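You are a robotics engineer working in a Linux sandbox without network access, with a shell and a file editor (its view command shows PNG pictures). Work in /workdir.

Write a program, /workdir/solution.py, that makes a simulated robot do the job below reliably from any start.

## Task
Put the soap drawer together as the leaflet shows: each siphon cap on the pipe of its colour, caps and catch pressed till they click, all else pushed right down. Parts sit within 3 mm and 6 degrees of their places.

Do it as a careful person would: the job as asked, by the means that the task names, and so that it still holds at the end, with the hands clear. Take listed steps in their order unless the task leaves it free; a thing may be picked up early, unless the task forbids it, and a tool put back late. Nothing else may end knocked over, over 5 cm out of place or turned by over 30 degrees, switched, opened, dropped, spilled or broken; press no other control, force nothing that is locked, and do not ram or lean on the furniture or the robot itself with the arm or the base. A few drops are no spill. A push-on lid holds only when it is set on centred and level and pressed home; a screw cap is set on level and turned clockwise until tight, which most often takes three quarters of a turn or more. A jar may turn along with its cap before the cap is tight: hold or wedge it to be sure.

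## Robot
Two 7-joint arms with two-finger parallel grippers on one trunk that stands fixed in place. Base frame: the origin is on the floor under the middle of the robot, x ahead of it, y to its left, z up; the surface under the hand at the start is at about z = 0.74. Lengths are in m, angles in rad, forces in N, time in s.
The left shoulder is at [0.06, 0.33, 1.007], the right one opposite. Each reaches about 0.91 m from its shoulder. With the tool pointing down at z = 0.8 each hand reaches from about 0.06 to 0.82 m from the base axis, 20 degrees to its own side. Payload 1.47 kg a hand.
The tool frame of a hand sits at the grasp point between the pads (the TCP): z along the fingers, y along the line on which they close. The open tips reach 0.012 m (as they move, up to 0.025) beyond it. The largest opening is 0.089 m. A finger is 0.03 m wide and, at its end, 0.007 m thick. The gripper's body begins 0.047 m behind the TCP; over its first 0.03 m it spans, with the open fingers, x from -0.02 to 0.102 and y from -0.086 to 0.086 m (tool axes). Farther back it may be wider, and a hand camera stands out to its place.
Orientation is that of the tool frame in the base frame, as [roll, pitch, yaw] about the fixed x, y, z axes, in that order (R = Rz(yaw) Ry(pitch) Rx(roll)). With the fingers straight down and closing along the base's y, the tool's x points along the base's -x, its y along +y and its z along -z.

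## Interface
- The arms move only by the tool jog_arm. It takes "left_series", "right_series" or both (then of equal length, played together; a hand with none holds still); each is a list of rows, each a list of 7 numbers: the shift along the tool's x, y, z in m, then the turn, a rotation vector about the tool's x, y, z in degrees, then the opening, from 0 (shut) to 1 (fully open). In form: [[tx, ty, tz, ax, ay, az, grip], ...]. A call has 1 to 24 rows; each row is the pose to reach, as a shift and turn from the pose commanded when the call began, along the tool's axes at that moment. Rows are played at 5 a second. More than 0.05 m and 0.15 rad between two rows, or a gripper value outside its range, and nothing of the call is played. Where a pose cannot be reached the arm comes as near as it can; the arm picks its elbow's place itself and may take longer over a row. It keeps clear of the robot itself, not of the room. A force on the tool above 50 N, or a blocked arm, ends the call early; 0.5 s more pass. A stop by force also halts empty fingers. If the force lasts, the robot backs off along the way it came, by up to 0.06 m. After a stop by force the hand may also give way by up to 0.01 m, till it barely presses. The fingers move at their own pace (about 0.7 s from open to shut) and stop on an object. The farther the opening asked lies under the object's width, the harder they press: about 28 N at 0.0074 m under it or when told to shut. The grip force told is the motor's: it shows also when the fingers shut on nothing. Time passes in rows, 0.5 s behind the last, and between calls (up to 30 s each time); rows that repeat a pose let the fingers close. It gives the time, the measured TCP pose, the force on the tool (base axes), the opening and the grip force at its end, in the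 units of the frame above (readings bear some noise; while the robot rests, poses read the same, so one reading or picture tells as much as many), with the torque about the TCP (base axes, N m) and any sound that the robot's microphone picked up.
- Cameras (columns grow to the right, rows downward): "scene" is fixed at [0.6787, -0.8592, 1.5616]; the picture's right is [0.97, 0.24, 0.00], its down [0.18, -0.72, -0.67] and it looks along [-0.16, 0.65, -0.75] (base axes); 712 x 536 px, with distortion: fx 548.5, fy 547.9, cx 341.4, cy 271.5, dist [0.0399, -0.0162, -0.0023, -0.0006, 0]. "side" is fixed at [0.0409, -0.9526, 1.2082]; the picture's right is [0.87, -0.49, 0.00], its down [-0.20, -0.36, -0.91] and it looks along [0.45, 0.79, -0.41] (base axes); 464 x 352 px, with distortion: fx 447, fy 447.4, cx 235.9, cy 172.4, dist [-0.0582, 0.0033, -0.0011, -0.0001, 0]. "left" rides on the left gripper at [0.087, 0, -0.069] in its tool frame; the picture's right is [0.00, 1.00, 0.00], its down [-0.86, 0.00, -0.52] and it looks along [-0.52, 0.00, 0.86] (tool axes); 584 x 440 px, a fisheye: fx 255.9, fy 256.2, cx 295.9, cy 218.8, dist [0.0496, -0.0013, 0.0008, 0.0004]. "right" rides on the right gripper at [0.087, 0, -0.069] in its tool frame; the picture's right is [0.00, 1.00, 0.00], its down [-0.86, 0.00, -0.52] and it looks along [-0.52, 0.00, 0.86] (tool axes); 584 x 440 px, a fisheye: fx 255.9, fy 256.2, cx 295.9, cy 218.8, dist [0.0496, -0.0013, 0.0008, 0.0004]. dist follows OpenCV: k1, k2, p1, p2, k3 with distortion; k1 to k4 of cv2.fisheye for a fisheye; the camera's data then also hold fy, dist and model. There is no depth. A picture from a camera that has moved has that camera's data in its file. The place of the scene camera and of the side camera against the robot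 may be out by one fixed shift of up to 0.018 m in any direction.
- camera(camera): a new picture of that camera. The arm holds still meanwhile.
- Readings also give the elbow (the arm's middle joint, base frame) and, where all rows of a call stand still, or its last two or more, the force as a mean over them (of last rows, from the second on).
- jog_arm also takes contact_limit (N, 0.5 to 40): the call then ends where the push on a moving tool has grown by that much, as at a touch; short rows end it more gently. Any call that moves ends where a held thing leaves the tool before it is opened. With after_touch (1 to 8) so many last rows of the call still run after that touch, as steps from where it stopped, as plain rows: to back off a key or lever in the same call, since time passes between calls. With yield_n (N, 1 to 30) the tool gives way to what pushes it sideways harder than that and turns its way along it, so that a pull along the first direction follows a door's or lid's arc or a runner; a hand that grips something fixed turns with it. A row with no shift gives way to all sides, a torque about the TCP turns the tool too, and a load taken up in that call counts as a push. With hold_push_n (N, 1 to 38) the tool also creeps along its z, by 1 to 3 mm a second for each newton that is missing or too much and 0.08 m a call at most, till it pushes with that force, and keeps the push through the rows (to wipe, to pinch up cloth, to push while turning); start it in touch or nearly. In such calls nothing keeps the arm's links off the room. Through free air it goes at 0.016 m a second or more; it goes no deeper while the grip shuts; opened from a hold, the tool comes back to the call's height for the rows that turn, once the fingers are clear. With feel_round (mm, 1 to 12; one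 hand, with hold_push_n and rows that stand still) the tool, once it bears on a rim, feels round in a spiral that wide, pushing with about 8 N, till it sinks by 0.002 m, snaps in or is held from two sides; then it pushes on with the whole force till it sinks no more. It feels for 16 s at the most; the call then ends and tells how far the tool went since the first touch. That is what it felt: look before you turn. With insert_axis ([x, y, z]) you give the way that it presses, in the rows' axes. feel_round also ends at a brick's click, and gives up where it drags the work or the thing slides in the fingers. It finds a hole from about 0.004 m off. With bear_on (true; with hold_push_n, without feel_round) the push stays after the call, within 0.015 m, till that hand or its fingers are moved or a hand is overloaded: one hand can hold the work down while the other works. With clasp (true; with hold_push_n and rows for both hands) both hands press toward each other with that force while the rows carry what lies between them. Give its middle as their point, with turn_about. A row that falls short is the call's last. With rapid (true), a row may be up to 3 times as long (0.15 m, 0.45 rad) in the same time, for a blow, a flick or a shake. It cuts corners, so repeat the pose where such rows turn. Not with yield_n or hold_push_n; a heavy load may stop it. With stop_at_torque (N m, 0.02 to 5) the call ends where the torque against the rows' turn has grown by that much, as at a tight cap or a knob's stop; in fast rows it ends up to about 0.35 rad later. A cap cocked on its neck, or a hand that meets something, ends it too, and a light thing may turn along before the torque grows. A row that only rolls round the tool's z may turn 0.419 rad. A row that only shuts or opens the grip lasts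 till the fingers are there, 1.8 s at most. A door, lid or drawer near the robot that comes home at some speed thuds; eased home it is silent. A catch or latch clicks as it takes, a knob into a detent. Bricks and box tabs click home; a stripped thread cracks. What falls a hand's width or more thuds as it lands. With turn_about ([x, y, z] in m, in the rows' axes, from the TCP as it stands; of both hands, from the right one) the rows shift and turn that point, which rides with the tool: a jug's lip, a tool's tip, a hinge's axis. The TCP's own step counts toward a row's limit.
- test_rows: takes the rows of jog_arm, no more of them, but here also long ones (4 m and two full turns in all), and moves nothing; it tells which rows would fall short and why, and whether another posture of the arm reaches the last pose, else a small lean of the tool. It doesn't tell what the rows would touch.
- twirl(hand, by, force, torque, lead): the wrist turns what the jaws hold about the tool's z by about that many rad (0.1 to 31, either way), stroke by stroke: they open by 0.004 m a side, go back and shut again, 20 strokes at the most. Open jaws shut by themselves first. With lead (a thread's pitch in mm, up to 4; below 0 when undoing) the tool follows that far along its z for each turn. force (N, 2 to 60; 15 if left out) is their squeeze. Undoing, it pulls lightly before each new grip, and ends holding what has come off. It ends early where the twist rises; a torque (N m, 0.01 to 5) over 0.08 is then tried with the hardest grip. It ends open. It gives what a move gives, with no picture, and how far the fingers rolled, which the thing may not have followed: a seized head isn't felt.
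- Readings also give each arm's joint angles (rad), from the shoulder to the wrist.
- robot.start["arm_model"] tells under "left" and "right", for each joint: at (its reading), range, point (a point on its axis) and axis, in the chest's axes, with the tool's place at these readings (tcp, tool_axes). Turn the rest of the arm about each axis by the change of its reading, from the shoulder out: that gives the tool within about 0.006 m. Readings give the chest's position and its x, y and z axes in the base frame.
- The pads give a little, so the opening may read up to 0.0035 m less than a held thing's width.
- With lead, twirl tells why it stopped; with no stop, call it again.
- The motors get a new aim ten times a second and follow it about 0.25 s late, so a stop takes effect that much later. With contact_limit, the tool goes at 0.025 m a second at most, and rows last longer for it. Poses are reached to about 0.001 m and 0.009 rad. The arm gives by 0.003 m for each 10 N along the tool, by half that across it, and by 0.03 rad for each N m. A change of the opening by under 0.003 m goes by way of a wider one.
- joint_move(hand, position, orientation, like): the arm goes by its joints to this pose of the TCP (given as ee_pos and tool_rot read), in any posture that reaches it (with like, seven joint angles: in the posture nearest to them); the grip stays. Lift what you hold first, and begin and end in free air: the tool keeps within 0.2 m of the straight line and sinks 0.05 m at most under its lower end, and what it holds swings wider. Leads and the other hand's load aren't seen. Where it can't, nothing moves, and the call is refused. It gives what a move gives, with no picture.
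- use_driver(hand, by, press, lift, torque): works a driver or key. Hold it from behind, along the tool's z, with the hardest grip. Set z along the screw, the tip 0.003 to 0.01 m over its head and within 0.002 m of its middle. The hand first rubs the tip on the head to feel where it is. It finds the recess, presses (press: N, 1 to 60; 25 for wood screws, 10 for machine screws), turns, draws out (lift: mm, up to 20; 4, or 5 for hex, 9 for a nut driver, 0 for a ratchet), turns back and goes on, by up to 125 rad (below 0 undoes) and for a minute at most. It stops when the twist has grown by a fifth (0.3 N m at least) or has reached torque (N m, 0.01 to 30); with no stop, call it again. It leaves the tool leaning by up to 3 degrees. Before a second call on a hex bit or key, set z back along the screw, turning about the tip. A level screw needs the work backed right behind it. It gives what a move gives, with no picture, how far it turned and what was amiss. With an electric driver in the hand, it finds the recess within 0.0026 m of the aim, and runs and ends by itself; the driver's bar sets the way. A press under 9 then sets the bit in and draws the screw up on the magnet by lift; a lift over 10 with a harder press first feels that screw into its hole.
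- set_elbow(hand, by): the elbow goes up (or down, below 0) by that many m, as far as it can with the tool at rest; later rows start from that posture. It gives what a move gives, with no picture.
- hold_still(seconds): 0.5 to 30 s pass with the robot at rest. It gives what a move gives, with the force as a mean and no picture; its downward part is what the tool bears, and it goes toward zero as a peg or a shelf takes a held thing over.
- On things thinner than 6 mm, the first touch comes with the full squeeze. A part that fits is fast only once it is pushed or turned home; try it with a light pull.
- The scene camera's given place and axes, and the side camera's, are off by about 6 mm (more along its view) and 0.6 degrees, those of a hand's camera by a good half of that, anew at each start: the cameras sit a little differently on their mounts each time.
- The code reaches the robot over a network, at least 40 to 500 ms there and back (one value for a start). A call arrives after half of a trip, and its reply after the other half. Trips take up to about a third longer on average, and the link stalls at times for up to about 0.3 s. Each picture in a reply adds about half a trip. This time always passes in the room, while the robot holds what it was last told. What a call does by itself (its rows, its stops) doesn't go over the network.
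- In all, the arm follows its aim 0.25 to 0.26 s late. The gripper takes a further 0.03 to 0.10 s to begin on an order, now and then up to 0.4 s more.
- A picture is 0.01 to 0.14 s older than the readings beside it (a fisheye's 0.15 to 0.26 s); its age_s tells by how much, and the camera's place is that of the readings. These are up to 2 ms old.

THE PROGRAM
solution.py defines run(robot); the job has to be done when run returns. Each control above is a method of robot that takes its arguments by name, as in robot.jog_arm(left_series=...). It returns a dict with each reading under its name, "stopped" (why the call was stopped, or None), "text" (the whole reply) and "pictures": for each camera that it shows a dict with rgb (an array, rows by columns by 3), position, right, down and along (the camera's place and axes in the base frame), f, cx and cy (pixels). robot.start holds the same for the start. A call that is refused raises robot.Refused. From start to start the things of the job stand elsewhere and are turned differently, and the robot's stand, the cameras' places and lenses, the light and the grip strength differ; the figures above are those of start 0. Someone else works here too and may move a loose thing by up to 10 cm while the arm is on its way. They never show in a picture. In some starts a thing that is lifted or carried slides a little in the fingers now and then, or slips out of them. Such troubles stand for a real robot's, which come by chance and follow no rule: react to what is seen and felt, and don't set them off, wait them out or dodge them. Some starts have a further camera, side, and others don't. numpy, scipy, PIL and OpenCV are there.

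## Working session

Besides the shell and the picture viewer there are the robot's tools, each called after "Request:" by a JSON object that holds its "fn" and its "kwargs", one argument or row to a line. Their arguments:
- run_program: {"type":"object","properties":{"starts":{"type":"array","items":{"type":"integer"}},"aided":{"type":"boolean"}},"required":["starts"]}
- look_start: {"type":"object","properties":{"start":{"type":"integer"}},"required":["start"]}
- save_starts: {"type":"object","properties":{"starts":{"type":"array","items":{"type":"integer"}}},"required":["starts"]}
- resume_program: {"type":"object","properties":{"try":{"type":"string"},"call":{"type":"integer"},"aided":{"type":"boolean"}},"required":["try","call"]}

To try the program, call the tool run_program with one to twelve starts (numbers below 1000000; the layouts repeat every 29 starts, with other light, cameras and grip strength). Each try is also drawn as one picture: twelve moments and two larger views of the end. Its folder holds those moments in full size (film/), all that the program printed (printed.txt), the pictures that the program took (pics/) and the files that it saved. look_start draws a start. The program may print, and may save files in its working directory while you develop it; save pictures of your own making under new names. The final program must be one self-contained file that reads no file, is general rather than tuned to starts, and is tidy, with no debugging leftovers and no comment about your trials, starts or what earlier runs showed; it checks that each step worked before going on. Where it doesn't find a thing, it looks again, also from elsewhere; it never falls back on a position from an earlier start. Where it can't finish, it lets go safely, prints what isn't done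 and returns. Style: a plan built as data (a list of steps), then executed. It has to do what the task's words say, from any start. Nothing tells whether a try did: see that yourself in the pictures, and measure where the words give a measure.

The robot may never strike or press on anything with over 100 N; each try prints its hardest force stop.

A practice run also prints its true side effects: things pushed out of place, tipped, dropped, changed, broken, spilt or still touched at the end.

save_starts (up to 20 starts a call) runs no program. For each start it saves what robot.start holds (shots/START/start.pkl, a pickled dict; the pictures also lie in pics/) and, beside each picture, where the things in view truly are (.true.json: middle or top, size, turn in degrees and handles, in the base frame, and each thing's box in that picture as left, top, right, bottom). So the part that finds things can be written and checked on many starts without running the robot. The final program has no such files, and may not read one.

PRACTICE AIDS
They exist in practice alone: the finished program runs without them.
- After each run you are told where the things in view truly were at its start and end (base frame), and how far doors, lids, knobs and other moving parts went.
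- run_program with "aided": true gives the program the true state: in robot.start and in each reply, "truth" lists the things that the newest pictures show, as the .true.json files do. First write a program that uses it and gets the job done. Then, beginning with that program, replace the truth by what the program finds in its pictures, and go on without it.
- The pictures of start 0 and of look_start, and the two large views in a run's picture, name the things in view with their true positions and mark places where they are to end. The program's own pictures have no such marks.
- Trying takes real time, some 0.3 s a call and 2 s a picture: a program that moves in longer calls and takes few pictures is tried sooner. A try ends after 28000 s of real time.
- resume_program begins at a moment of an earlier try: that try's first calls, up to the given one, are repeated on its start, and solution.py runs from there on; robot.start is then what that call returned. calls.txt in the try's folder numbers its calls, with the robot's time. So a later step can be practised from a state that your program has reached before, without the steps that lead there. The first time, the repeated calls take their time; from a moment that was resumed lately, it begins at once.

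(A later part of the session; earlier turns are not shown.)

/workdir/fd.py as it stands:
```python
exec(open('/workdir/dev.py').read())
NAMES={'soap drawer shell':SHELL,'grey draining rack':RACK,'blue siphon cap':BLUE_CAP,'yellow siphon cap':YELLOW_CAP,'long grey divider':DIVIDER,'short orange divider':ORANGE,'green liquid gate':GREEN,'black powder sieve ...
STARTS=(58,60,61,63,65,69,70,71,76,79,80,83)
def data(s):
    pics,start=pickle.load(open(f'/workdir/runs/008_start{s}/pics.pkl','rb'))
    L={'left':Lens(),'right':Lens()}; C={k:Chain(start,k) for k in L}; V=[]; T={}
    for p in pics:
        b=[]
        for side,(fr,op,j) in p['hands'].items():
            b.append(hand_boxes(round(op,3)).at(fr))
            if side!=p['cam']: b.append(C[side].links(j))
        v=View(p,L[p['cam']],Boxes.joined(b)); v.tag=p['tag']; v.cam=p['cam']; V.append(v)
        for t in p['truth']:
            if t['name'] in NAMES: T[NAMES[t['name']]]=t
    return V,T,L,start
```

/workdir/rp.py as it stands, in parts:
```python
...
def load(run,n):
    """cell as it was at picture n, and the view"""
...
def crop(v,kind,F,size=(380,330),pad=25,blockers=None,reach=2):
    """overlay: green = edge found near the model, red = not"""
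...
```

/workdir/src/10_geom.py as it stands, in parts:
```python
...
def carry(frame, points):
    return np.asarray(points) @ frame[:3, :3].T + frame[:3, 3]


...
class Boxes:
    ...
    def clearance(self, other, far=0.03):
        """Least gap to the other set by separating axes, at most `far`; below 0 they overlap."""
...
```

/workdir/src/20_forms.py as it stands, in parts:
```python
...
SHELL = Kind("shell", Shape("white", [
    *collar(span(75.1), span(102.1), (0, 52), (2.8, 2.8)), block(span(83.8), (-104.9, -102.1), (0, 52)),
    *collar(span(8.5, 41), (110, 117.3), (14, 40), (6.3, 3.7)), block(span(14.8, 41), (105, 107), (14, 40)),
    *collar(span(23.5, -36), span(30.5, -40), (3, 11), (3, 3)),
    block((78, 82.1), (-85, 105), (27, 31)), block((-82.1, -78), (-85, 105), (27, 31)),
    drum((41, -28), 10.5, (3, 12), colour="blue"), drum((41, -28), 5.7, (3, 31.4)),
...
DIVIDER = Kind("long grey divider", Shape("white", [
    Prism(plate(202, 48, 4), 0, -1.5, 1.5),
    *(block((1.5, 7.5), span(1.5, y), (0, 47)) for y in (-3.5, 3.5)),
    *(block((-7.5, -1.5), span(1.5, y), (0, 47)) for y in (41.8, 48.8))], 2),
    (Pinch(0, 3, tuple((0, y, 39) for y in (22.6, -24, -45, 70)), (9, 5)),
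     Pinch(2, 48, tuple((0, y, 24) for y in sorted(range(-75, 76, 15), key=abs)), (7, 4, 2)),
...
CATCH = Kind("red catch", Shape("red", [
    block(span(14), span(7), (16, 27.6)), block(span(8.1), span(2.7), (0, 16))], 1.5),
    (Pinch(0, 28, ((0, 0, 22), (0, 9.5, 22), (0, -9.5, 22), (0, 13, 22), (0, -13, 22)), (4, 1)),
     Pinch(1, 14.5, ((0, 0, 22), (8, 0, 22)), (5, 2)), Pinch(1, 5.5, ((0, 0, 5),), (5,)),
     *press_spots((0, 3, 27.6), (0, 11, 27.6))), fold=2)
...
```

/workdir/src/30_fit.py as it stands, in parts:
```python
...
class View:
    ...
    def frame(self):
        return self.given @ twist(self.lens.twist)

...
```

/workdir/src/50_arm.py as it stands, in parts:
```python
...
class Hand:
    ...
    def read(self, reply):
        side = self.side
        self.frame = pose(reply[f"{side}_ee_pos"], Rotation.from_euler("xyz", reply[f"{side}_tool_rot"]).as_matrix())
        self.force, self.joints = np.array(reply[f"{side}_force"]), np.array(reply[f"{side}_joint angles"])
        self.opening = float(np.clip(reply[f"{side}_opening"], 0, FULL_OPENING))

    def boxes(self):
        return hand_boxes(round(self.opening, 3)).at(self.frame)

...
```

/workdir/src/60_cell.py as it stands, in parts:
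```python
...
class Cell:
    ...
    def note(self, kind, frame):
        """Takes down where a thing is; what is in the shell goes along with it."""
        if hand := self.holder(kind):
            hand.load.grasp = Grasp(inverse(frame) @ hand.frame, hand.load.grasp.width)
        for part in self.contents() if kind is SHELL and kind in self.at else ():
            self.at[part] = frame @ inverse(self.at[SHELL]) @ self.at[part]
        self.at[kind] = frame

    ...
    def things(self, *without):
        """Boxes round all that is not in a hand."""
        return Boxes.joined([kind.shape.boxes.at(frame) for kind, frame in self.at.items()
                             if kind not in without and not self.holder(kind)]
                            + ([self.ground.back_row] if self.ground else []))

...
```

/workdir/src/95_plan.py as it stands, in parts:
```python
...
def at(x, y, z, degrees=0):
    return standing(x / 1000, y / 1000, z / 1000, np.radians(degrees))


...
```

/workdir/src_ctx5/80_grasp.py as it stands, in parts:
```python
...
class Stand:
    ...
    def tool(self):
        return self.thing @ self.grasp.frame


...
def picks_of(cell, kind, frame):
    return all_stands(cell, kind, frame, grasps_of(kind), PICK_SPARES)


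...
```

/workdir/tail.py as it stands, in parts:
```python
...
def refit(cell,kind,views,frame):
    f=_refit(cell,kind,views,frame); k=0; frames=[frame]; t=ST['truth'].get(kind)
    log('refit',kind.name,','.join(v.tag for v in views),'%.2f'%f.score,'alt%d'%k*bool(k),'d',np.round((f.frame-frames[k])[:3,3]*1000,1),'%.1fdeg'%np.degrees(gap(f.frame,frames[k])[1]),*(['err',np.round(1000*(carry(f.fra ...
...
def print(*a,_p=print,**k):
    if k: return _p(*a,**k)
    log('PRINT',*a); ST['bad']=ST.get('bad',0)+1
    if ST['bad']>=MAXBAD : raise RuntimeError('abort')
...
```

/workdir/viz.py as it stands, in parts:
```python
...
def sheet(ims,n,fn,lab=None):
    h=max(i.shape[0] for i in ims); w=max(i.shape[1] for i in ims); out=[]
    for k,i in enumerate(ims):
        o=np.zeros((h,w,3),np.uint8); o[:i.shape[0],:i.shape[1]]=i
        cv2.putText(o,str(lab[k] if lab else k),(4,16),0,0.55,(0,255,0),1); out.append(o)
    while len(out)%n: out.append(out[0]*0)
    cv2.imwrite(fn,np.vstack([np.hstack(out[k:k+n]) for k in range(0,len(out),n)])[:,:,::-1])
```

```bash
cd /workdir && sed -n 218,304p runs/014_start152/log.txt | cut -c1-170 | awk '{$1=$1};1'; echo ======; sed -n 213,285p runs/014_start166/log.txt | cut -c1-170 | awk '{$1=$1};1'
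```

```text
446 746 carry_out
446 746 locate red catch
451 757 refit red catch l82 0.58 d [-2.7 -3. 0.5] 3.1deg err [-1. -1. 1.]
454 761 refit red catch l82,l83 0.54 d [ 1.2 1.4 -2.3] 3.5deg err [ 1. 1. -1.]
454 761 slide shell [l w3 o19 t0 c0.00]
454 761 seize shell [l w3 o19 t0 c0.00]
457 765 refit shell l84 0.65 d [0.8 2.4 0.3] 0.1deg err [1. 1. 0.]
457 765 refit shell l84 0.65 d [0.8 2.4 0.3] 0.1deg err [1. 1. 0.]
461 770 feel 5.0 True left [-0.4 0. -0.3] F [0.1 0.7 0.6]
462 771 opening 0.0 -> 2.6 F [ 0.1 -0.7 0.3]
463 776 feel 14.0 True left [ 0.3 0.8 -0. ] F [ 0. -0.5 0.1] z-0.1
464 777 opening 19.0 -> 18.8 F [-0.1 0. -0.1]
465 780 locate shell
472 790 refit shell r85 0.70 d [-1.3 -0.4 -0. ] 0.2deg err [ 0. -0. -0.]
472 790 locate red catch
477 800 refit red catch l86 0.62 d [-0.2 -0.8 0.9] 3.7deg err [ 0. -0. -0.]
480 804 refit red catch l86,l87 0.52 d [ 0.5 0.8 -1.4] 3.3deg err [ 1. 1. -2.]
480 804 PRINT red catch: no hand can get hold of the red catch
480 804 regroup
480 804 locate shell
483 823 refit shell r88 0.67 d [ 0.5 -0.1 -0. ] 0.0deg err [ 1. -0. -0.]
483 823 locate red catch
488 831 refit red catch l89 0.60 d [-0.3 -1.1 1. ] 3.3deg err [ 0. -1. -1.]
491 835 refit red catch l89,l90 0.51 d [-0.1 0.5 -0.7] 4.4deg err [ 1. 0. -2.]
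491 835 PRINT red catch: no hand can get hold of the red catch
491 835 regroup
491 835 locate shell
494 853 refit shell r91 0.69 d [-0.2 0.3 0.2] 0.0deg err [ 1. -0. 0.]
494 853 locate red catch
499 862 refit red catch l92 0.63 d [0.6 0.2 0.4] 3.9deg err [ 1. -0. -1.]
503 870 refit red catch l92,l93 0.45 d [-1.2 -0.5 0.7] 3.0deg err [ 0. -0. -1.]
503 870 PRINT red catch: no hand can get hold of the red catch
503 870 regroup
503 870 locate shell
506 888 refit shell r94 0.64 d [-0.2 0.2 -0.1] 0.0deg err [ 0. 0. -0.]
506 888 locate red catch
509 890 refit red catch l95 0.61 d [-2.1 -0.1 -2.3] 3.1deg err [-2. -1. -3.]
512 894 refit red catch l95,l96 0.48 d [0.6 1.1 1.9] 0.8deg err [-1. 1. -1.]
512 894 PRINT red catch: no hand can get hold of the red catch
512 894 regroup
512 894 locate shell
515 906 refit shell r97 0.66 d [-0.3 -0.3 -0.1] 0.0deg err [ 0. 0. -0.]
515 906 locate red catch
518 908 refit red catch l98 0.60 d [ 3.8 -5.3 -3. ] 3.3deg err [ 3. -5. -5.]
521 912 refit red catch l98,l99 0.50 d [-3.8 5.2 3. ] 4.2deg err [-1. 0. -1.]
521 912 PRINT red catch: no hand can get hold of the red catch
521 912 regroup
521 912 locate shell
524 925 refit shell r100 0.68 d [ 0.1 -0.1 0.1] 0.0deg err [ 0. -0. 0.]
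524 925 locate red catch
527 927 refit red catch l101 0.60 d [-1. -0.9 -2.5] 1.9deg err [-2. -0. -4.]
530 930 refit red catch l101,l102 0.51 d [0.5 0.7 1.8] 1.0deg err [-2. 0. -2.]
530 930 PRINT red catch: no hand can get hold of the red catch
530 930 regroup
530 930 locate shell
533 943 refit shell r103 0.68 d [ 0.3 -0.1 -0.2] 0.1deg err [ 1. -0. -0.]
533 943 locate red catch
536 945 refit red catch l104 0.62 d [ 4.1 -4.7 -2.4] 1.1deg err [ 3. -4. -5.]
539 948 refit red catch l104,l105 0.47 d [-3.7 5.4 3.3] 2.3deg err [-1. 1. -1.]
539 948 seize red catch [l w14 o30 t41 c1.79]
543 965 refit red catch l106 0.65 d [ 2.6 -0.7 0.5] 1.2deg err [ 1. 0. -0.]
543 965 refit red catch l106,l104,l105 0.38 d [0.1 0. 0.2] 0.5deg err [-1. 1. -1.]
545 968 feel 5.0 True left [ 0.5 -0.5 2.1] F [ 0.1 -0.4 -0.8]
547 971 opening 0.0 -> 15.4 F [-0.1 0.6 0.2]
548 973 hand_over left [r w28 o44 t61 c0.00]
560 990 gauge l107,r108,r110 0.48 [0.48, 0.48, 0.48, 0.49, 0.27, 0.5] 0.51 [ 1.9 0.2 -0.6] r[0.1 0.2 0.2] err [-1. -0. 1.]
560 990 seize red catch [r w28 o44 t61 c0.00]
563 997 gauge r111 0.53 [0.48, 0.49, 0.49, 0.53, 0.3, 0.33] 0.54 [ 2.4 -0. 2.5] r[ 0.2 0.2 -0.2] err [ 1. -4. 1.]
563 997 gauge r111,r108,r110 0.60 [0.6, 0.6, 0.6, 0.6] 0.6 [ 0.1 -0.1 0.2] r[ 0.1 -0. 0. ] err [ 0. -1. 1.]
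565 1001 feel 5.0 True left [ 0.2 -0.6 -0.4] F [ 0. 0.8 -0.1]
567 1003 opening 0.0 -> 28.0 F [-0.6 0.9 0. ]
568 1004 opening 26.5 -> 25.8 F [-0.4 0.1 0.3]
571 1010 insert red catch [r w28 o42 t36 c0.78]
577 1021 refit shell r112,l113 0.44 d [-0.9 1.4 -0.2] 0.3deg err [-0. 1. -0.]
577 1021 gauge r112,l113 0.47 [0.47, 0.48, 0.48, 0.48, 0.25, 0.43] 0.48 [-0.4 -0.8 0. ] r[-0.2 -0.1 -0.2] err [ 0. -0. -0.]
579 1026 feel 5.0 True left [-0.7 0.1 -0.3] F [ 0.8 -0.7 -0.3] z42.4
583 1031 ~ jog_arm stopped in row 11 (right hand): the force on the tool changed by as much as was asked; the commanded pose now lies on th {'heard': 'snap'}
583 1031 feel 5.0 False left [0.2 0.2 3.3] F [0. 0.1 1.1] z25.0
584 1033 push 10.0 F [-1.1 -2.8 9.2] tool [614.3 -41.3 814.8] z24.8
585 1035 push 1.0 F [0.8 0.2 1.4] tool [613.9 -41.6 814.8] z24.8
586 1036 opening 42.0 -> 42.1 F [-1. 0.4 0.7]
587 1038 clicked True
587 1038 inspect red catch
593 1044 refit shell r114,r115 0.51 d [ 0.1 -1.2 0.1] 0.3deg err [-0. -1. -0.]
593 1044 refit red catch r114,r115 0.50 d [0.8 0.4 1. ] 0.9deg err [0. 0. 0.]
593 1044 => seen True off [-0.4 0.8 1.8] r[ 0.8 -0.3 -0.4] [0.77 1.83 0.94]
593 1044 ==== DONE red catch
======
435 813 carry_out
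435 813 locate red catch
438 818 refit red catch l76 0.68 d [ 1. -1. -2.5] 3.8deg err [ 3. -1. -2.]
441 823 refit red catch l76,l77 0.47 d [-2.5 1.5 1.4] 1.8deg err [ 0. 0. -0.]
441 823 PRINT red catch: no hand can get hold of the red catch
441 823 regroup
441 823 locate shell
444 854 refit shell r78 0.66 d [ 0.6 -2.8 0.4] 0.1deg err [ 0. -0. 0.]
444 854 locate red catch
447 857 refit red catch l79 0.59 d [-1. 0.5 -0.4] 5.5deg err [ 0. 1. -1.]
450 862 refit red catch l79,l80 0.54 d [ 0.9 -0. -0. ] 3.6deg err [ 0. 1. -1.]
450 862 PRINT red catch: no hand can get hold of the red catch
450 862 regroup
450 862 locate shell
453 889 refit shell r81 0.62 d [-0.1 -0. -0. ] 0.0deg err [ 0. -0. 0.]
453 889 locate red catch
456 892 refit red catch l82 0.66 d [ 3. -1.7 -1.9] 2.1deg err [ 3. -1. -3.]
459 897 refit red catch l82,l83 0.54 d [-2.4 1.3 1.6] 2.8deg err [ 0. 0. -1.]
459 897 PRINT red catch: no hand can get hold of the red catch
459 897 regroup
459 897 locate shell
462 923 refit shell r84 0.66 d [-0.1 0.4 -0. ] 0.0deg err [ 0. -0. 0.]
462 923 locate red catch
465 927 refit red catch l85 0.57 d [ 2. -2.6 -1.5] 2.0deg err [ 3. -2. -3.]
468 932 refit red catch l85,l86 0.53 d [-2.7 3.3 1.5] 1.7deg err [-0. 1. -1.]
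468 932 PRINT red catch: no hand can get hold of the red catch
468 932 regroup
468 932 locate shell
471 957 refit shell r87 0.64 d [-0.1 -0.3 0. ] 0.0deg err [ 0. -0. 0.]
471 957 locate red catch
474 960 refit red catch l88 0.60 d [-0.1 0.3 0.8] 3.6deg err [ 0. 2. -0.]
477 965 refit red catch l88,l89 0.53 d [ 0.1 -0.6 -1. ] 3.9deg err [-0. 1. -1.]
477 965 PRINT red catch: no hand can get hold of the red catch
477 965 regroup
477 965 locate shell
480 992 refit shell r90 0.66 d [ 0.2 0.1 -0. ] 0.0deg err [ 0. -0. -0.]
480 992 locate red catch
483 995 refit red catch l91 0.69 d [ 5. -2.6 -2.5] 2.1deg err [ 5. -2. -4.]
486 999 refit red catch l91,l92 0.55 d [-4.3 1.8 2.9] 1.5deg err [ 0. -0. -1.]
486 999 PRINT red catch: no hand can get hold of the red catch
486 999 regroup
486 999 locate shell
489 1027 refit shell r93 0.61 d [-0. -0.1 0. ] 0.0deg err [ 0. -0. 0.]
489 1027 locate red catch
492 1031 refit red catch l94 0.59 d [ 1.8 -1.8 -1.2] 2.3deg err [ 3. -2. -3.]
495 1036 refit red catch l94,l95 0.55 d [-2.6 3. 1.5] 2.2deg err [-0. 1. -1.]
495 1036 seize red catch [l w14 o30 t42 c2.00]
500 1067 refit red catch l96 0.63 d [-1.3 0. 0.8] 3.1deg err [-1. 1. -0.]
500 1067 refit red catch l96,l94,l95 0.53 d [-1.1 -0. 1. ] 2.7deg err [-1. 1. 0.]
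502 1071 feel 5.0 True left [-1.5 -0.3 -0.4] F [-0.8 0.1 -0.7]
505 1075 opening 0.0 -> 15.4 F [-0.3 0.2 -0.2]
506 1077 hand_over left [r w28 o44 t61 c0.00]
517 1098 gauge l97,r98,r100 0.49 [0.45, 0.49, 0.48, 0.46, 0.17, 0.47] 0.49 [-1. 0.1 -0.5] r[0.5 0.1 0.2] err [ 0. -0. -1.]
517 1098 seize red catch [r w28 o44 t62 c0.00]
521 1110 gauge r101 0.62 [0.62, 0.61, 0.61, 0.61] 0.62 [ 0.2 -0. -0.1] r[0. 0. 0.] err [ 0. -0. -0.]
521 1110 gauge r101,r98,r100 0.59 [0.59, 0.59, 0.59, 0.59] 0.59 [ 0. -0.1 -0.1] r[ 0.1 0. -0.2] err [ 0. -0. -1.]
524 1115 feel 5.0 True left [0. 0.3 0.4] F [-0.8 -0.4 0.1]
525 1117 opening 0.0 -> 27.9 F [ 0.5 -0.2 -0.3]
526 1118 opening 26.5 -> 26.0 F [ 0. -0.1 -0.1]
529 1126 insert red catch [r w28 o42 t36 c0.79]
532 1133 ~ jog_arm stopped in row 6 (right hand): the held thing left the tool; the commanded pose is now the measured one {}
532 1133 TROUBLE the red catch slipped out of the fingers
532 1133 PRINT red catch: the red catch slipped out of the fingers
532 1133 regroup
532 1133 locate shell
535 1137 refit shell r102 0.53 d [-0.6 0.2 -0.1] 0.0deg err [-0. -0. -0.]
535 1137 locate red catch
540 1147 refit red catch l103 0.00 d [0. 0. 0.] 0.0deg err [-76. -25. 8.]
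544 1158 refit red catch l103,l104 0.00 d [0. 0. 0.] 0.0deg err [-76. -25. 8.]
544 1158 search red catch ('0.39', '[618.9 57.5 749.1] r[ 75. -56.9 -57.5]') [0.605, 0.053, 0.751]
547 1165 refit red catch l104,l105 0.43 d [-1.6 1.6 -0.1] 3.9deg err [-1. 1. -2.]
547 1165 PRINT red catch: no hand can get hold of the red catch
547 1165 ABORT
```

```bash
cd /workdir && cat > q1.py <<'E'
exec(open('rp.py').read())
import time
for run,ns in (('014_start152',(86,87)),('014_start166',(76,77)),('014_start166',(104,105))):
    c,v=load(run,ns[1]); c0,v0=load(run,ns[0])
    for w in (v,v0): w.lens=c.hands[w.tag[0]=='r'].lens
    f=refit(c,CATCH,[v0,v],c.at[CATCH]); c.note(CATCH,f.frame)
    print(run,np.round(f.frame,3),c.truth.get(CATCH))
    t=time.time(); picks=picks_of(c,CATCH,f.frame); print(len(picks),time.time()-t)
    for p in picks[:12]: print('  ',p.hand.side,p.grasp.width,round(p.cost,2),np.round(p.grasp.frame[:3,3]*1000),np.round(p.grasp.frame[:3,2],2),np.round(p.tool[:3,2],2))
    print('shell',np.round(c.at[SHELL][:3,3],3), 'clear',CATCH.shape.boxes.at(f.frame).clearance(c.things(CATCH),0.1))
ims=[]
for run,n in (('014_start152',86),('014_start152',87),('014_start166',76),('014_start166',77),('014_start166',104),('014_start166',105)):
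    c,v=load(run,n); F=c.at[CATCH]; ims.append(crop(v,CATCH,F,pad=70))
sheet(ims,3,'v/a.png')
E
python q1.py
```

```text
014_start152 [[ 0.028  0.955  0.295  0.699]
 [-0.036  0.296 -0.955  0.144]
 [-0.999  0.016  0.042  0.752]
 [ 0.     0.     0.     1.   ]] {'name': 'red release catch', 'centre': [0.702, 0.13, 0.754], 'size': [0.028, 0.015, 0.028], 'yaw': -72.0, 'tilt': 90, 'foot_top_z': [0.74, 0.768]}
94 0.33695411682128906
   left 0.0145 0.25 [-20.   0.  22.] [1. 0. 0.] [ 0.03 -0.04 -1.  ]
   left 0.0145 0.25 [20.  0. 22.] [-1.  0.  0.] [ 0.03 -0.04 -1.  ]
   left 0.0145 0.27 [28.  0. 22.] [-1.  0.  0.] [ 0.03 -0.04 -1.  ]
   left 0.0145 0.29 [-20.   0.  22.] [1. 0. 0.] [ 0.03 -0.04 -1.  ]
   left 0.0145 0.29 [20.  0. 22.] [-1.  0.  0.] [ 0.03 -0.04 -1.  ]
   left 0.0145 0.31 [28.  0. 22.] [-1.  0.  0.] [ 0.03 -0.04 -1.  ]
   left 0.0145 0.37 [-23.   0.  22.] [1. 0. 0.] [ 0.03 -0.04 -1.  ]
   left 0.0145 0.37 [23.  0. 22.] [-1.  0.  0.] [ 0.03 -0.04 -1.  ]
   left 0.0145 0.38 [-23.   0.  21.] [0.98 0.   0.21] [ 0.09 -0.23 -0.97]
   left 0.0145 0.38 [-23.   0.  21.] [0.98 0.   0.21] [ 0.09 -0.23 -0.97]
   left 0.0145 0.38 [23.  0. 21.] [-0.98  0.    0.21] [ 0.09 -0.23 -0.97]
   left 0.0145 0.38 [23.  0. 21.] [-0.98  0.    0.21] [ 0.09 -0.23 -0.97]
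shell [ 0.495 -0.002  0.74 ] clear 0.024196593194261595
014_start166 [[ 0.057 -0.975 -0.213  0.683]
 [ 0.036 -0.212  0.977  0.309]
 [-0.998 -0.064  0.023  0.753]
 [ 0.     0.     0.     1.   ]] {'name': 'red release catch', 'centre': [0.68, 0.322, 0.754], 'size': [0.028, 0.015, 0.028], 'yaw': -89.0, 'tilt': 90, 'foot_top_z': [0.74, 0.768]}
139 0.3203270435333252
   left 0.0145 0.26 [-20.   0.  22.] [1. 0. 0.] [ 0.06  0.04 -1.  ]
   left 0.0145 0.26 [-20.   0.  22.] [1. 0. 0.] [ 0.06  0.04 -1.  ]
   left 0.0145 0.26 [20.  0. 22.] [-1.  0.  0.] [ 0.06  0.04 -1.  ]
   left 0.0145 0.26 [20.  0. 22.] [-1.  0.  0.] [ 0.06  0.04 -1.  ]
   left 0.0145 0.28 [28.  0. 22.] [-1.  0.  0.] [ 0.06  0.04 -1.  ]
   left 0.0145 0.28 [28.  0. 22.] [-1.  0.  0.] [ 0.06  0.04 -1.  ]
   left 0.0145 0.33 [-23.   0.  23.] [ 0.98  0.   -0.21] [ 0.1  -0.17 -0.98]
   left 0.0145 0.33 [-23.   0.  23.] [ 0.98  0.   -0.21] [ 0.1  -0.17 -0.98]
   left 0.0145 0.33 [23.  0. 23.] [-0.98 -0.   -0.21] [ 0.1  -0.17 -0.98]
   left 0.0145 0.33 [23.  0. 23.] [-0.98 -0.   -0.21] [ 0.1  -0.17 -0.98]
   left 0.0145 0.35 [31.  0. 23.] [-0.98 -0.   -0.21] [ 0.1  -0.17 -0.98]
   left 0.0145 0.35 [31.  0. 23.] [-0.98 -0.   -0.21] [ 0.1  -0.17 -0.98]
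shell [ 0.628 -0.008  0.74 ] clear 0.008882115094300772
014_start166 [[ 0.339  0.023 -0.941  0.617]
 [-0.941  0.014 -0.338  0.059]
 [ 0.006  1.     0.027  0.749]
 [ 0.     0.     0.     1.   ]] {'name': 'red release catch', 'centre': [0.605, 0.053, 0.751], 'size': [0.028, 0.015, 0.028], 'yaw': -73.0, 'tilt': 90, 'foot_top_z': [0.744, 0.759]}
0 1.260129690170288
shell [ 0.628 -0.011  0.74 ] clear -0.0018636898167161218
```

View /workdir/v/a.png

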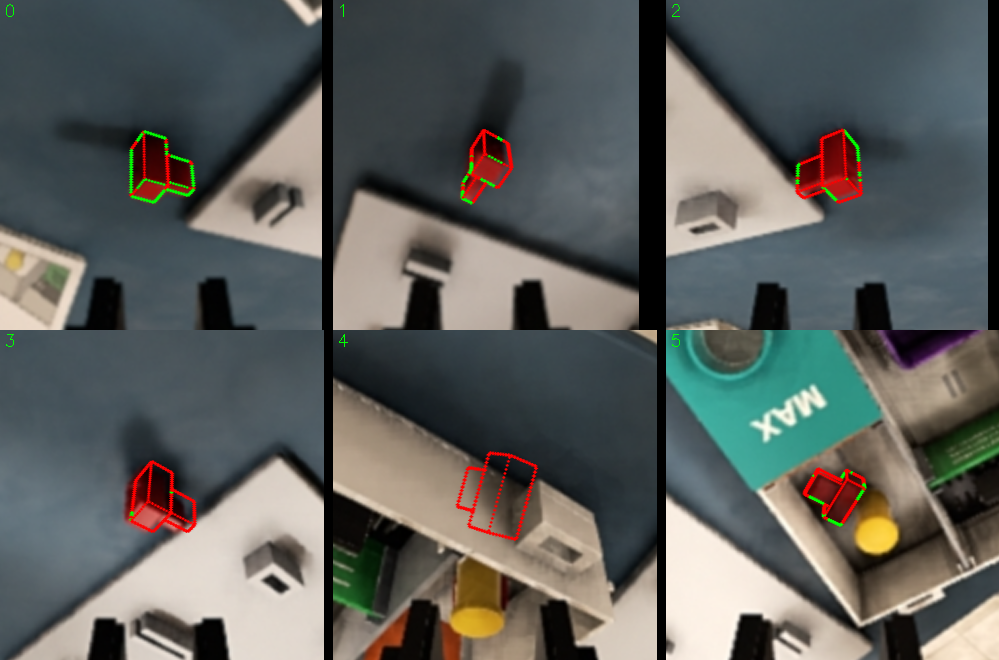

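```bash
cd /workdir && for s in 157 163; do echo == $s; awk '/DONE yellow/{f=1} f{print} /DONE long/{exit}' runs/014_start$s/log.txt | grep -v -E "TROUBLE|regroup|locate shell|refit shell" | cut -c1-170 | awk '{$1=$1};1' | head -90; done; grep -E "search long" runs/014_start{157,163}/log.txt | head -4
```

```text
== 157
136 221 ==== DONE yellow cap
136 221 carry_out
136 221 locate long grey divider
139 225 refit long grey divider l29 0.79 d [ 0.2 0.3 -3.5] 1.1deg err [1. 1. 1.]
142 229 refit long grey divider l29,l30 0.60 d [0.1 0.2 3.5] 7.7deg err [1. 1. 1.]
142 229 slide shell [r w3 o19 t0 c0.00]
142 229 seize shell [r w3 o19 t0 c0.00]
149 242 feel 5.0 True left [-0.8 0.4 -0.5] F [ 0.1 -0.2 -0.1]
152 245 opening 0.0 -> 3.0 F [0.3 0.4 0.9]
153 247 feel 14.0 True left [ 0.2 -0.5 0.1] F [ 0.4 -0.6 0.6] z0.1
154 248 opening 19.0 -> 18.9 F [ 0.1 0.1 -0.4]
158 254 locate long grey divider
161 257 refit long grey divider l33 0.65 d [-0.5 -0.1 -0.2] 0.4deg err [0. 0. 1.]
164 260 refit long grey divider l33,l34 0.65 d [-0.1 -0.7 -2.3] 2.5deg err [ 0. -0. -0.]
164 260 seize long grey divider [l w48 o64 t8 c0.54]
168 269 refit long grey divider l35 0.76 d [ 0.4 0.1 -1.4] 3.8deg err [ 1. 0. -0.]
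168 269 refit long grey divider l35,l33,l34 0.65 d [ 0.2 -0. -0. ] 0.1deg err [ 0. -0. -0.]
171 273 feel 5.0 True left [ 1. 0.2 -2.1] F [-0.3 0.4 0.3]
174 276 opening 0.0 -> 0.0 F [1. 1.4 2.8]
175 277 opening 64.0 -> 64.2 F [ 0.3 -0.7 2.7]
176 280 PRINT long grey divider: the fingers did not get hold of the long grey divider
180 284 locate long grey divider
183 286 refit long grey divider l37 0.05 d [ 3.4 1.1 -1.5] 1.1deg err [-15. -28. 3.]
186 290 refit long grey divider l37,l38 0.02 d [ 0.2 -1.3 0.8] 3.3deg err [-19. -30. 5.]
186 290 search long grey divider ('0.60', '[753. 247.8 750.4] r[ 96.1 54.1 -89.2]') [0.739, 0.228, 0.747]
189 298 refit long grey divider l38,l39 0.64 d [-2. 0.2 -1.2] 0.5deg err [-1. -0. 0.]
189 298 seize long grey divider [l w48 o64 t4 c0.65]
193 306 refit long grey divider l40 0.80 d [ 1.5 0.2 -1.5] 4.3deg err [ 1. -0. 1.]
193 306 refit long grey divider l40,l38,l39 0.59 d [0.2 0.5 0.6] 0.4deg err [-0. 0. 1.]
197 311 feel 5.0 True left [-0.7 -0.7 -0.1] F [-0.5 0.4 0.6]
200 314 opening 0.0 -> 0.0 F [-1.1 0.1 3.6]
201 316 opening 64.0 -> 63.8 F [-0.3 0.2 0.5]
202 318 PRINT long grey divider: the fingers did not get hold of the long grey divider
206 322 locate long grey divider
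209 324 refit long grey divider l42 0.00 d [ 1.5 -1.2 -0.1] 1.7deg err [-26. -39. 1.]
212 328 refit long grey divider l42,l43 0.01 d [-1.5 -1.8 -0.1] 1.9deg err [-30. -39. 1.]
212 328 search long grey divider ('0.66', '[781.1 285.4 747. ] r[ 91.1 46.5 -97.4]') [0.766, 0.266, 0.747]
216 339 refit long grey divider l43,l44 0.50 d [ 0.6 1. -0.6] 0.4deg err [2. 1. 1.]
216 339 seize long grey divider [l w48 o64 t4 c0.64]
219 346 refit long grey divider l45 0.79 d [-0.5 -1.5 2.2] 3.2deg err [ 1. -1. 2.]
219 346 refit long grey divider l45,l43,l44 0.52 d [-0.6 -1.3 0.7] 0.3deg err [ 1. -0. 2.]
221 349 feel 5.0 True left [ 0.7 -1.1 -0.6] F [-0.2 -0.5 -0.3]
223 352 opening 0.0 -> 0.0 F [-0.1 0.6 1.3]
224 353 opening 64.0 -> 63.9 F [-0.5 -0.5 -0.2]
225 356 PRINT long grey divider: the fingers did not get hold of the long grey divider
229 360 locate long grey divider
232 362 refit long grey divider l47 0.87 d [-15.1 -8.4 0.4] 23.0deg err [2. 0. 1.]
235 366 refit long grey divider l47,l48 0.71 d [-0.3 0.1 -0.4] 3.1deg err [1. 1. 2.]
235 366 seize long grey divider [l w48 o64 t4 c0.57]
238 371 refit long grey divider l49 0.80 d [ 0.7 -0. 2. ] 3.4deg err [2. 0. 2.]
238 371 refit long grey divider l49,l47,l48 0.70 d [ 0.1 0.1 -0.1] 0.1deg err [1. 1. 2.]
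242 376 feel 5.0 True left [-0.4 1. -1.3] F [-0.3 0.3 0.3]
245 379 ~ jog_arm stopped in row 2 (left hand): the held thing left the tool; the commanded pose is now the measured one {}
245 379 opening 0.0 -> 0.0 F [-0.9 0.2 0.7]
246 381 opening 64.0 -> 64.1 F [-0.1 0.3 0.3]
247 383 PRINT long grey divider: the fingers did not get hold of the long grey divider
251 388 locate long grey divider
254 390 refit long grey divider l51 0.86 d [ 4.4 3.9 -0.1] 1.7deg err [ 1. -1. 1.]
257 394 refit long grey divider l51,l52 0.71 d [-0.1 -0.2 3. ] 6.5deg err [ 1. -1. 1.]
257 394 seize long grey divider [l w48 o64 t4 c0.59]
260 400 refit long grey divider l53 0.80 d [ 0.7 1. -0. ] 4.5deg err [2. 0. 3.]
260 400 refit long grey divider l53,l51,l52 0.59 d [0.4 0.2 0.3] 0.3deg err [ 1. -0. 1.]
263 405 feel 5.0 True left [-0.3 0.2 -0.3] F [-0.4 0.5 -0.8]
264 406 opening 0.0 -> 0.3 F [-2. -0.4 5.2]
265 408 opening 64.0 -> 64.1 F [ 0.7 -0.8 0.4]
266 411 PRINT long grey divider: the fingers did not get hold of the long grey divider
270 415 locate long grey divider
273 417 refit long grey divider l55 0.03 d [ 3.1 -0.4 -1.3] 5.5deg err [-11. -34. 0.]
276 422 refit long grey divider l55,l56 0.32 d [13.4 29.3 0.1] 6.0deg err [-1. -5. 2.]
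276 422 search long grey divider ('0.66', '[786.2 315.1 747.2] r[ 80.3 56.5 -86.1]') [0.777, 0.292, 0.747]
280 434 refit long grey divider l56,l57 0.49 d [-0.7 2. -0.9] 0.3deg err [0. 3. 1.]
280 434 seize long grey divider [l w48 o64 t4 c0.64]
283 440 refit long grey divider l58 0.78 d [ 1.3 -2.8 2.6] 3.2deg err [ 2. -0. 2.]
283 440 refit long grey divider l58,l56,l57 0.49 d [ 1.1 -2.7 1.2] 0.4deg err [ 2. -0. 2.]
285 444 feel 5.0 True left [ 0.9 -0.2 -0.1] F [ 0.9 -0.3 -0.1]
287 446 opening 0.0 -> 0.1 F [0.5 0.5 2.5]
288 448 opening 64.0 -> 64.1 F [ 0.2 0.8 -0.2]
289 450 PRINT long grey divider: the fingers did not get hold of the long grey divider
293 455 locate long grey divider
296 457 refit long grey divider l60 0.85 d [-12.4 -24.2 -1.2] 21.1deg err [ 2. 0. -0.]
299 461 refit long grey divider l60,l61 0.67 d [-0.3 0.2 1. ] 3.4deg err [1. 1. 2.]
299 461 seize long grey divider [l w48 o64 t4 c0.60]
302 468 refit long grey divider l62 0.76 d [0.4 1. 1.8] 2.6deg err [2. 1. 3.]
302 468 refit long grey divider l62,l60,l61 0.55 d [ 0.4 0.7 -0.6] 0.4deg err [2. 1. 1.]
305 472 feel 5.0 True left [-0. 1.6 1.7] F [0. 0.1 0.1]
308 475 opening 0.0 -> 48.0 F [-0.4 -0.1 -0.5]
309 477 hand_over left [r w3 o19 t45 c0.00]
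320 492 gauge l63,r64,r66 0.40 [0.35, 0.4, 0.38, 0.4, 0.04, 0.07] 0.4 [-1.1 0.7 -0. ] r[ 0.1 -0.1 0.2] err [-0. 1. 1.]
320 492 seize long grey divider [r w3 o19 t45 c0.00]
323 500 gauge r67 0.44 [0.26, 0.26, 0.44, 0.26, 0.04, 0.06] 0.44 [0. 1.2 0.9] r[ 3.2 0.1 -0. ] err [0. 0. 0.]
== 163
123 216 ==== DONE yellow cap
123 216 carry_out
123 216 locate long grey divider
126 221 refit long grey divider l29 0.28 d [-0.7 0.3 -0. ] 1.3deg err [339. -73. -0.]
132 235 refit long grey divider l29,l30 0.31 d [ 1.2 2.3 -4.6] 6.5deg err [342. -72. -5.]
132 235 search long grey divider ('0.05', '[816.9 49.9 740.8] r[ -0.2 0.3 176.6]') [0.547, 0.157, 0.771]
132 235 slide long grey divider [l w10 o26 t40 c2.37]
132 235 seize long grey divider [l w10 o26 t40 c2.37]
135 240 refit long grey divider l31 0.22 d [-0.3 -0.2 0.7] 1.1deg err [341. -72. -4.]
135 240 refit long grey divider l31 0.22 d [-0.3 -0.2 0.7] 1.1deg err [341. -72. -4.]
138 244 feel 5.0 True left [-0.7 -0.2 0.8] F [-1.6 0.5 0.1]
140 246 opening 0.0 -> 0.0 F [-0.3 0.5 0. ]
141 247 opening 26.0 -> 25.9 F [ 1.1 -0.1 0.3]
142 250 PRINT long grey divider: the fingers did not get hold of the long grey divider
149 262 locate long grey divider
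155 274 refit long grey divider l33 0.26 d [-0.4 -0. -0.3] 0.7deg err [340. -72. -4.]
159 284 refit long grey divider l33,l34 0.25 d [ 0.1 -0.3 -0.2] 3.8deg err [341. -72. -5.]
159 284 search long grey divider ('0.06', '[784.4 127.2 746.6] r[-67. 67.8 69.2]') [0.547, 0.157, 0.771]
159 284 slide long grey divider [l w10 o26 t52 c2.74]
159 284 seize long grey divider [l w10 o26 t52 c2.74]
163 293 refit long grey divider l35 0.35 d [-1.2 5.6 2.8] 5.2deg err [339. -68. -2.]
163 293 refit long grey divider l35 0.35 d [-1.2 5.6 2.8] 5.2deg err [339. -68. -2.]
165 296 feel 5.0 True left [ 0.5 -0.3 1.4] F [ 0.5 -0.9 -0.3]
167 298 opening 0.0 -> 0.1 F [ 0.6 -0.2 0.3]
168 299 opening 26.0 -> 25.9 F [ 0. 0.7 -0.1]
169 302 PRINT long grey divider: the fingers did not get hold of the long grey divider
175 313 locate long grey divider
178 318 refit long grey divider l37 0.24 d [ 6.2 0.4 -1.9] 8.9deg err [343. -68. -4.]
181 320 refit long grey divider l37,l38 0.25 d [-2. -1.1 1.1] 4.1deg err [340. -68. -3.]
181 320 FLIP long grey divider 0.25 -> 0.27
181 320 search long grey divider ('0.05', '[823. 33.3 738.1] r[ -0.3 1. 173.1]') [0.547, 0.157, 0.771]
181 320 PRINT long grey divider: no hand can get hold of the long grey divider
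184 327 locate long grey divider
187 329 refit long grey divider l40 0.27 d [ 0.5 -0.7 0.1] 1.5deg err [340. -68. -3.]
193 342 refit long grey divider l40,l41 0.23 d [-1.1 0.2 0.7] 1.9deg err [340. -68. -2.]
193 342 search long grey divider ('0.05', '[832.4 86.7 733.7] r[ 1. 3.1 171. ]') [0.547, 0.157, 0.771]
193 342 PRINT long grey divider: no hand can get hold of the long grey divider
199 359 locate long grey divider
202 364 refit long grey divider l43 0.32 d [-1.9 4.9 -1.1] 3.7deg err [339. -64. -3.]
208 378 refit long grey divider l43,l44 0.25 d [-0.7 0.5 0.1] 1.2deg err [339. -63. -3.]
208 378 search long grey divider ('0.04', '[813.7 48.1 738.7] r[ 0.2 -0.1 -7.3]') [0.547, 0.157, 0.771]
208 378 slide long grey divider [l w10 o26 t53 c2.83]
208 378 seize long grey divider [l w10 o26 t53 c2.83]
212 387 refit long grey divider l45 0.36 d [ 0.5 -1. 1.2] 5.9deg err [337. -63. -2.]
212 387 refit long grey divider l45 0.36 d [ 0.5 -1. 1.2] 5.9deg err [337. -63. -2.]
215 392 feel 5.0 True left [-0.1 0.4 -0.7] F [-0.3 -0.3 0.3]
217 394 opening 0.0 -> 0.0 F [ 0.5 0.3 -0.1]
218 395 opening 26.0 -> 26.1 F [ 0.4 -0.1 0.3]
219 397 PRINT long grey divider: the fingers did not get hold of the long grey divider
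225 407 locate long grey divider
231 418 refit long grey divider l47 0.30 d [ 1.7 2.1 -3.9] 3.8deg err [339. -63. -6.]
235 427 refit long grey divider l47,l48 0.27 d [ 1.8 0.1 -0.9] 1.4deg err [341. -63. -6.]
235 427 search long grey divider ('0.08', '[823.6 76.3 738.8] r[ 1. 0.7 173.4]') [0.547, 0.157, 0.771]
235 427 PRINT long grey divider: no hand can get hold of the long grey divider
238 436 locate long grey divider
241 438 refit long grey divider l50 0.25 d [ 0.2 -0.1 0.3] 0.5deg err [341. -63. -6.]
247 452 refit long grey divider l50,l51 0.24 d [ 1.6 0.1 -1. ] 1.2deg err [342. -63. -7.]
247 452 search long grey divider ('0.08', '[814.8 9.8 741.2] r[ 1.4 -0. -2.9]') [0.547, 0.157, 0.771]
247 452 PRINT long grey divider: no hand can get hold of the long grey divider
253 467 locate long grey divider
257 475 refit long grey divider l53 0.31 d [-3. 2.4 1.1] 5.9deg err [341. -62. -6.]
262 480 refit long grey divider l53,l54 0.23 d [-1.6 0.6 0.6] 3.7deg err [339. -63. -5.]
262 480 search long grey divider ('0.07', '[822.7 -10.2 741.6] r[ 0.8 -0.5 174.2]') [0.547, 0.157, 0.771]
262 480 slide long grey divider [l w10 o26 t54 c2.81]
262 480 seize long grey divider [l w10 o26 t54 c2.81]
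266 490 refit long grey divider l55 0.35 d [-1.3 -0.9 0.7] 4.5deg err [337. -64. -5.]
266 490 refit long grey divider l55 0.35 d [-1.3 -0.9 0.7] 4.5deg err [337. -64. -5.]
268 494 feel 5.0 True left [-0.8 0.6 -0.8] F [1.1 0. 0.1]
270 496 opening 0.0 -> 0.0 F [ 0.7 -0.6 1.2]
271 497 opening 26.0 -> 26.0 F [-0.2 -0.5 -0.8]
272 499 PRINT long grey divider: the fingers did not get hold of the long grey divider
272 499 ABORT
272 499 cpu 131.769446726
runs/014_start157/log.txt:  58    81   search long grey divider ('0.39', '[732.7 219.5 750.9] r[  77.3   44.2 -100.7]') [0.72, 0.199, 0.752]
runs/014_start157/log.txt: 186   290    search long grey divider ('0.60', '[753.  247.8 750.4] r[ 96.1  54.1 -89.2]') [0.739, 0.228, 0.747]
runs/014_start157/log.txt: 212   328    search long grey divider ('0.66', '[781.1 285.4 747. ] r[ 91.1  46.5 -97.4]') [0.766, 0.266, 0.747]
runs/014_start157/log.txt: 276   422    search long grey divider ('0.66', '[786.2 315.1 747.2] r[ 80.3  56.5 -86.1]') [0.777, 0.292, 0.747]
```

```bash
cd /workdir && head -4 runs/014_start163/log.txt | cut -c1-170; cat fd.py | head -40; cat > q2.py <<'E'
exec(open('rp.py').read())
run='014_start163'
c,v=load(run,29)
print(np.round(c.at[DIVIDER],3)); 
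for k,t in c.truth.items(): print(k.name,t['centre'],t['yaw'],t.get('tilt'), np.round(carry(c.at[k],k.shape.middle),3) if k in c.at else None)
F=c.at[DIVIDER]
ims=[crop(load(run,n)[1],DIVIDER,F,pad=60) for n in (29,30)]
ims+=[cv2.resize(load(run,n)[1].raw['rgb'],(438,330)) for n in (1,2,3,4)]
sheet(ims,3,'v/a.png')
E
python q2.py
```

```text
   0     0  take_stock
   0     0   survey
  55    78   search long grey divider ('0.35', '[887.2  83.1 746.9] r[ -3.8   0.2 174.5]') [0.547, 0.157, 0.771]
  55    78  carry_out
exec(open('/workdir/dev.py').read())
NAMES={'soap drawer shell':SHELL,'grey draining rack':RACK,'blue siphon cap':BLUE_CAP,'yellow siphon cap':YELLOW_CAP,'long grey divider':DIVIDER,'short orange divider':ORANGE,'green liquid gate':GREEN,'black powder sieve':SIEVE,'purple gel cup':CUP,'teal softener cover':COVER,'red release catch':CATCH,'white front panel':PANEL}
STARTS=(58,60,61,63,65,69,70,71,76,79,80,83)
def data(s):
    pics,start=pickle.load(open(f'/workdir/runs/008_start{s}/pics.pkl','rb'))
    L={'left':Lens(),'right':Lens()}; C={k:Chain(start,k) for k in L}; V=[]; T={}
    for p in pics:
        b=[]
        for side,(fr,op,j) in p['hands'].items():
            b.append(hand_boxes(round(op,3)).at(fr))
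            if side!=p['cam']: b.append(C[side].links(j))
        v=View(p,L[p['cam']],Boxes.joined(b)); v.tag=p['tag']; v.cam=p['cam']; V.append(v)
        for t in p['truth']:
            if t['name'] in NAMES: T[NAMES[t['name']]]=t
    return V,T,L,start
[[-0.995 -0.094 -0.043  0.887]
 [ 0.094 -0.996  0.004  0.083]
 [-0.044  0.     0.999  0.747]
 [ 0.     0.     0.     1.   ]]
shell [0.585, -0.02, 0.766] -105.0 0 [ 0.585 -0.02   0.767]
long grey divider [0.547, 0.157, 0.771] -110.0 17 [0.886 0.083 0.771]
orange divider [0.543, 0.256, 0.772] -92.0 0 [0.544 0.255 0.768]
green gate [0.623, 0.252, 0.77] -92.0 0 [0.623 0.251 0.767]
purple cup [0.779, -0.168, 0.758] -2.0 0 [ 0.781 -0.167  0.76 ]
black sieve [0.775, -0.338, 0.76] -92.0 0 [ 0.777 -0.336  0.76 ]
teal cover [0.611, -0.371, 0.754] 119.0 0 [ 0.611 -0.369  0.757]
white front panel [0.464, -0.39, 0.774] 81.0 0 [ 0.464 -0.388  0.774]
blue cap [0.54, -0.05, 0.768] 12.0 0 [ 0.54  -0.051  0.768]
yellow cap [0.625, -0.072, 0.768] -151.0 0 [ 0.625 -0.073  0.768]
red catch [0.679, 0.243, 0.762] 35.0 0 [0.679 0.242 0.762]
rack [0.626, 0.217, 0.752] -92.0 0 [0.626 0.216 0.752]
```

View /workdir/v/a.png

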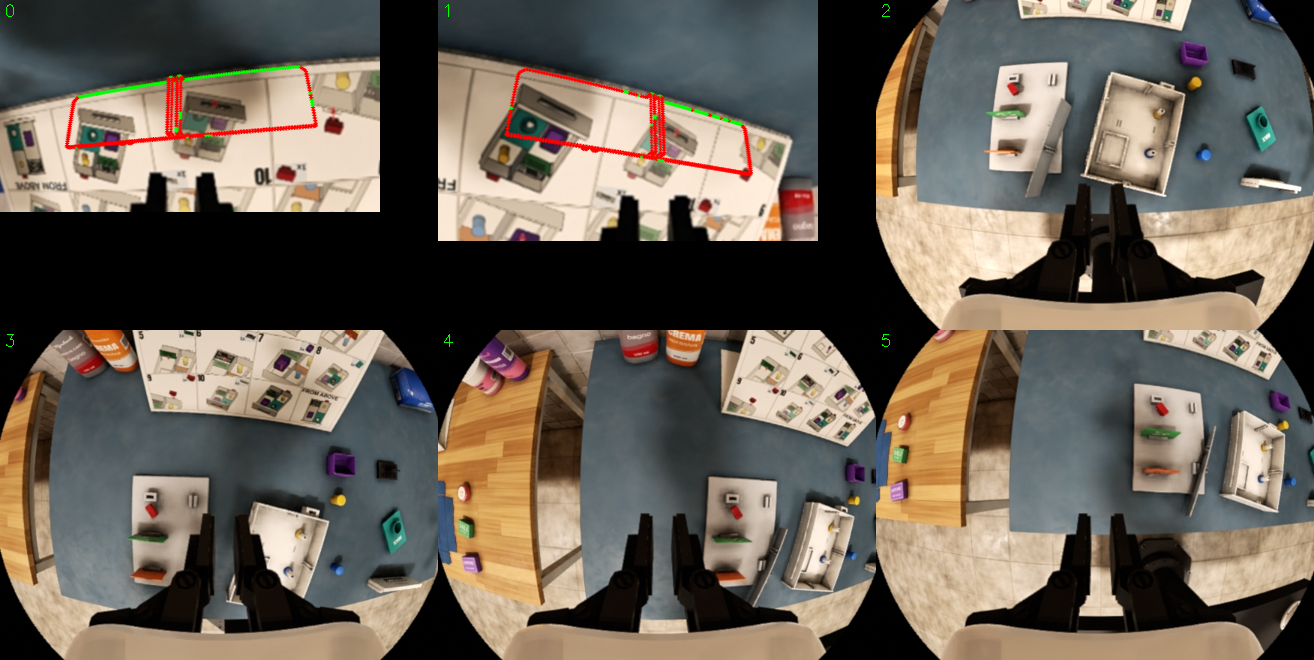

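```bash
cd /workdir && ls runs | tr '\n' ' '; echo; python - <<'E'
import json,glob
for s in range(29):
    T={}
    for f in glob.glob(f'shots/{s}/pics/*.true.json')+glob.glob(f'shots/{s}/*.true.json'):
        d=json.load(open(f)); d=d if isinstance(d,list) else d.get('things',d)
        for t in d: T[t['name']]=t
    t=T.get('long grey divider'); r=T.get('grey draining rack')
    odd={k:v.get('tilt') for k,v in T.items() if v.get('tilt') and 'divider' not in k[5:] or 'orange' in k and v.get('tilt')}
    print(s,t['centre'],t['yaw'],t.get('tilt'),t.get('foot_top_z'),'rack',r['centre'][:2],r['yaw'],odd)
E
cat t5.py
```

```text
003_start1 004_start1 005_start1 005_start3 005_start4 005_start5 005_start6 005_start7 006_start13 006_start24 006_start6 006_start8 007_start29 007_start31 007_start32 007_start47 008_start58 008_start60 008_start61 008_start63 008_start65 008_start69 008_start70 008_start71 008_start76 008_start79 008_start80 008_start83 009_start103 009_start109 009_start87 009_start95 010_start109 011_start103 011_start109 011_start87 011_start95 012_start118 012_start119 012_start123 012_start127 012_start128 012_start134 012_start137 012_start141 013_start137 014_start147 014_start148 014_start150 014_start152 014_start156 014_start157 014_start160 014_start162 014_start163 014_start166 014_start170 014_start173 
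0 [0.733, -0.011, 0.748] 106.0 90 [0.737, 0.758] rack [0.575, 0.135] -90.0 {}
1 [0.617, 0.317, 0.752] -175.0 79 [0.74, 0.764] rack [0.473, 0.296] -83.0 {}
# replay take_stock's searches on all dumped runs
exec(open('/workdir/rp.py').read())
def stock(run):
    L=[load(run,n) for n in range(1,18)]; c=L[16][0]; V=[v for _,v in L[:8]]; T={}
    for cc,_ in L[:16]: T.update(cc.truth)
    for (cc,v) in L[:8]: v.lens=c.hands[v.tag[0]=='r'].lens
    c.at={SHELL:c.at[SHELL]}; return c,V,T
if __name__=='__main__':
  for run in sys.argv[1:]:
    c,V,T=stock(run); out=[]; t0=time.time()
    for kind in (RACK, PANEL, BLUE_CAP, YELLOW_CAP, SIEVE, CUP, COVER, CATCH, ORANGE, GREEN, DIVIDER):
        fit=search(c,kind,V,rests_of(kind)[:3 if kind in (CATCH, DIVIDER) else 1])
        if fit is None: out.append(kind.name+' NONE'); continue
        c.note(kind,fit.frame); e=np.linalg.norm(carry(fit.frame,kind.shape.middle)-T[kind]['centre'])*1000 if kind in T else -1
        if e>5 or fit.score<0.3 or kind.shape.colour=='white': out.append('%s %.2f e%.0f d%.2f'%(kind.name.split()[-1],fit.score,e,doubt_of_cover(fit,best_views(V,fit.frame[:3,3],4))))
    print(run,'%.0fs'%(time.time()-t0),' | '.join(out),flush=True)Traceback (most recent call last):
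  File "<stdin>", line 9, in <module>
TypeError: 'NoneType' object is not subscriptable
```

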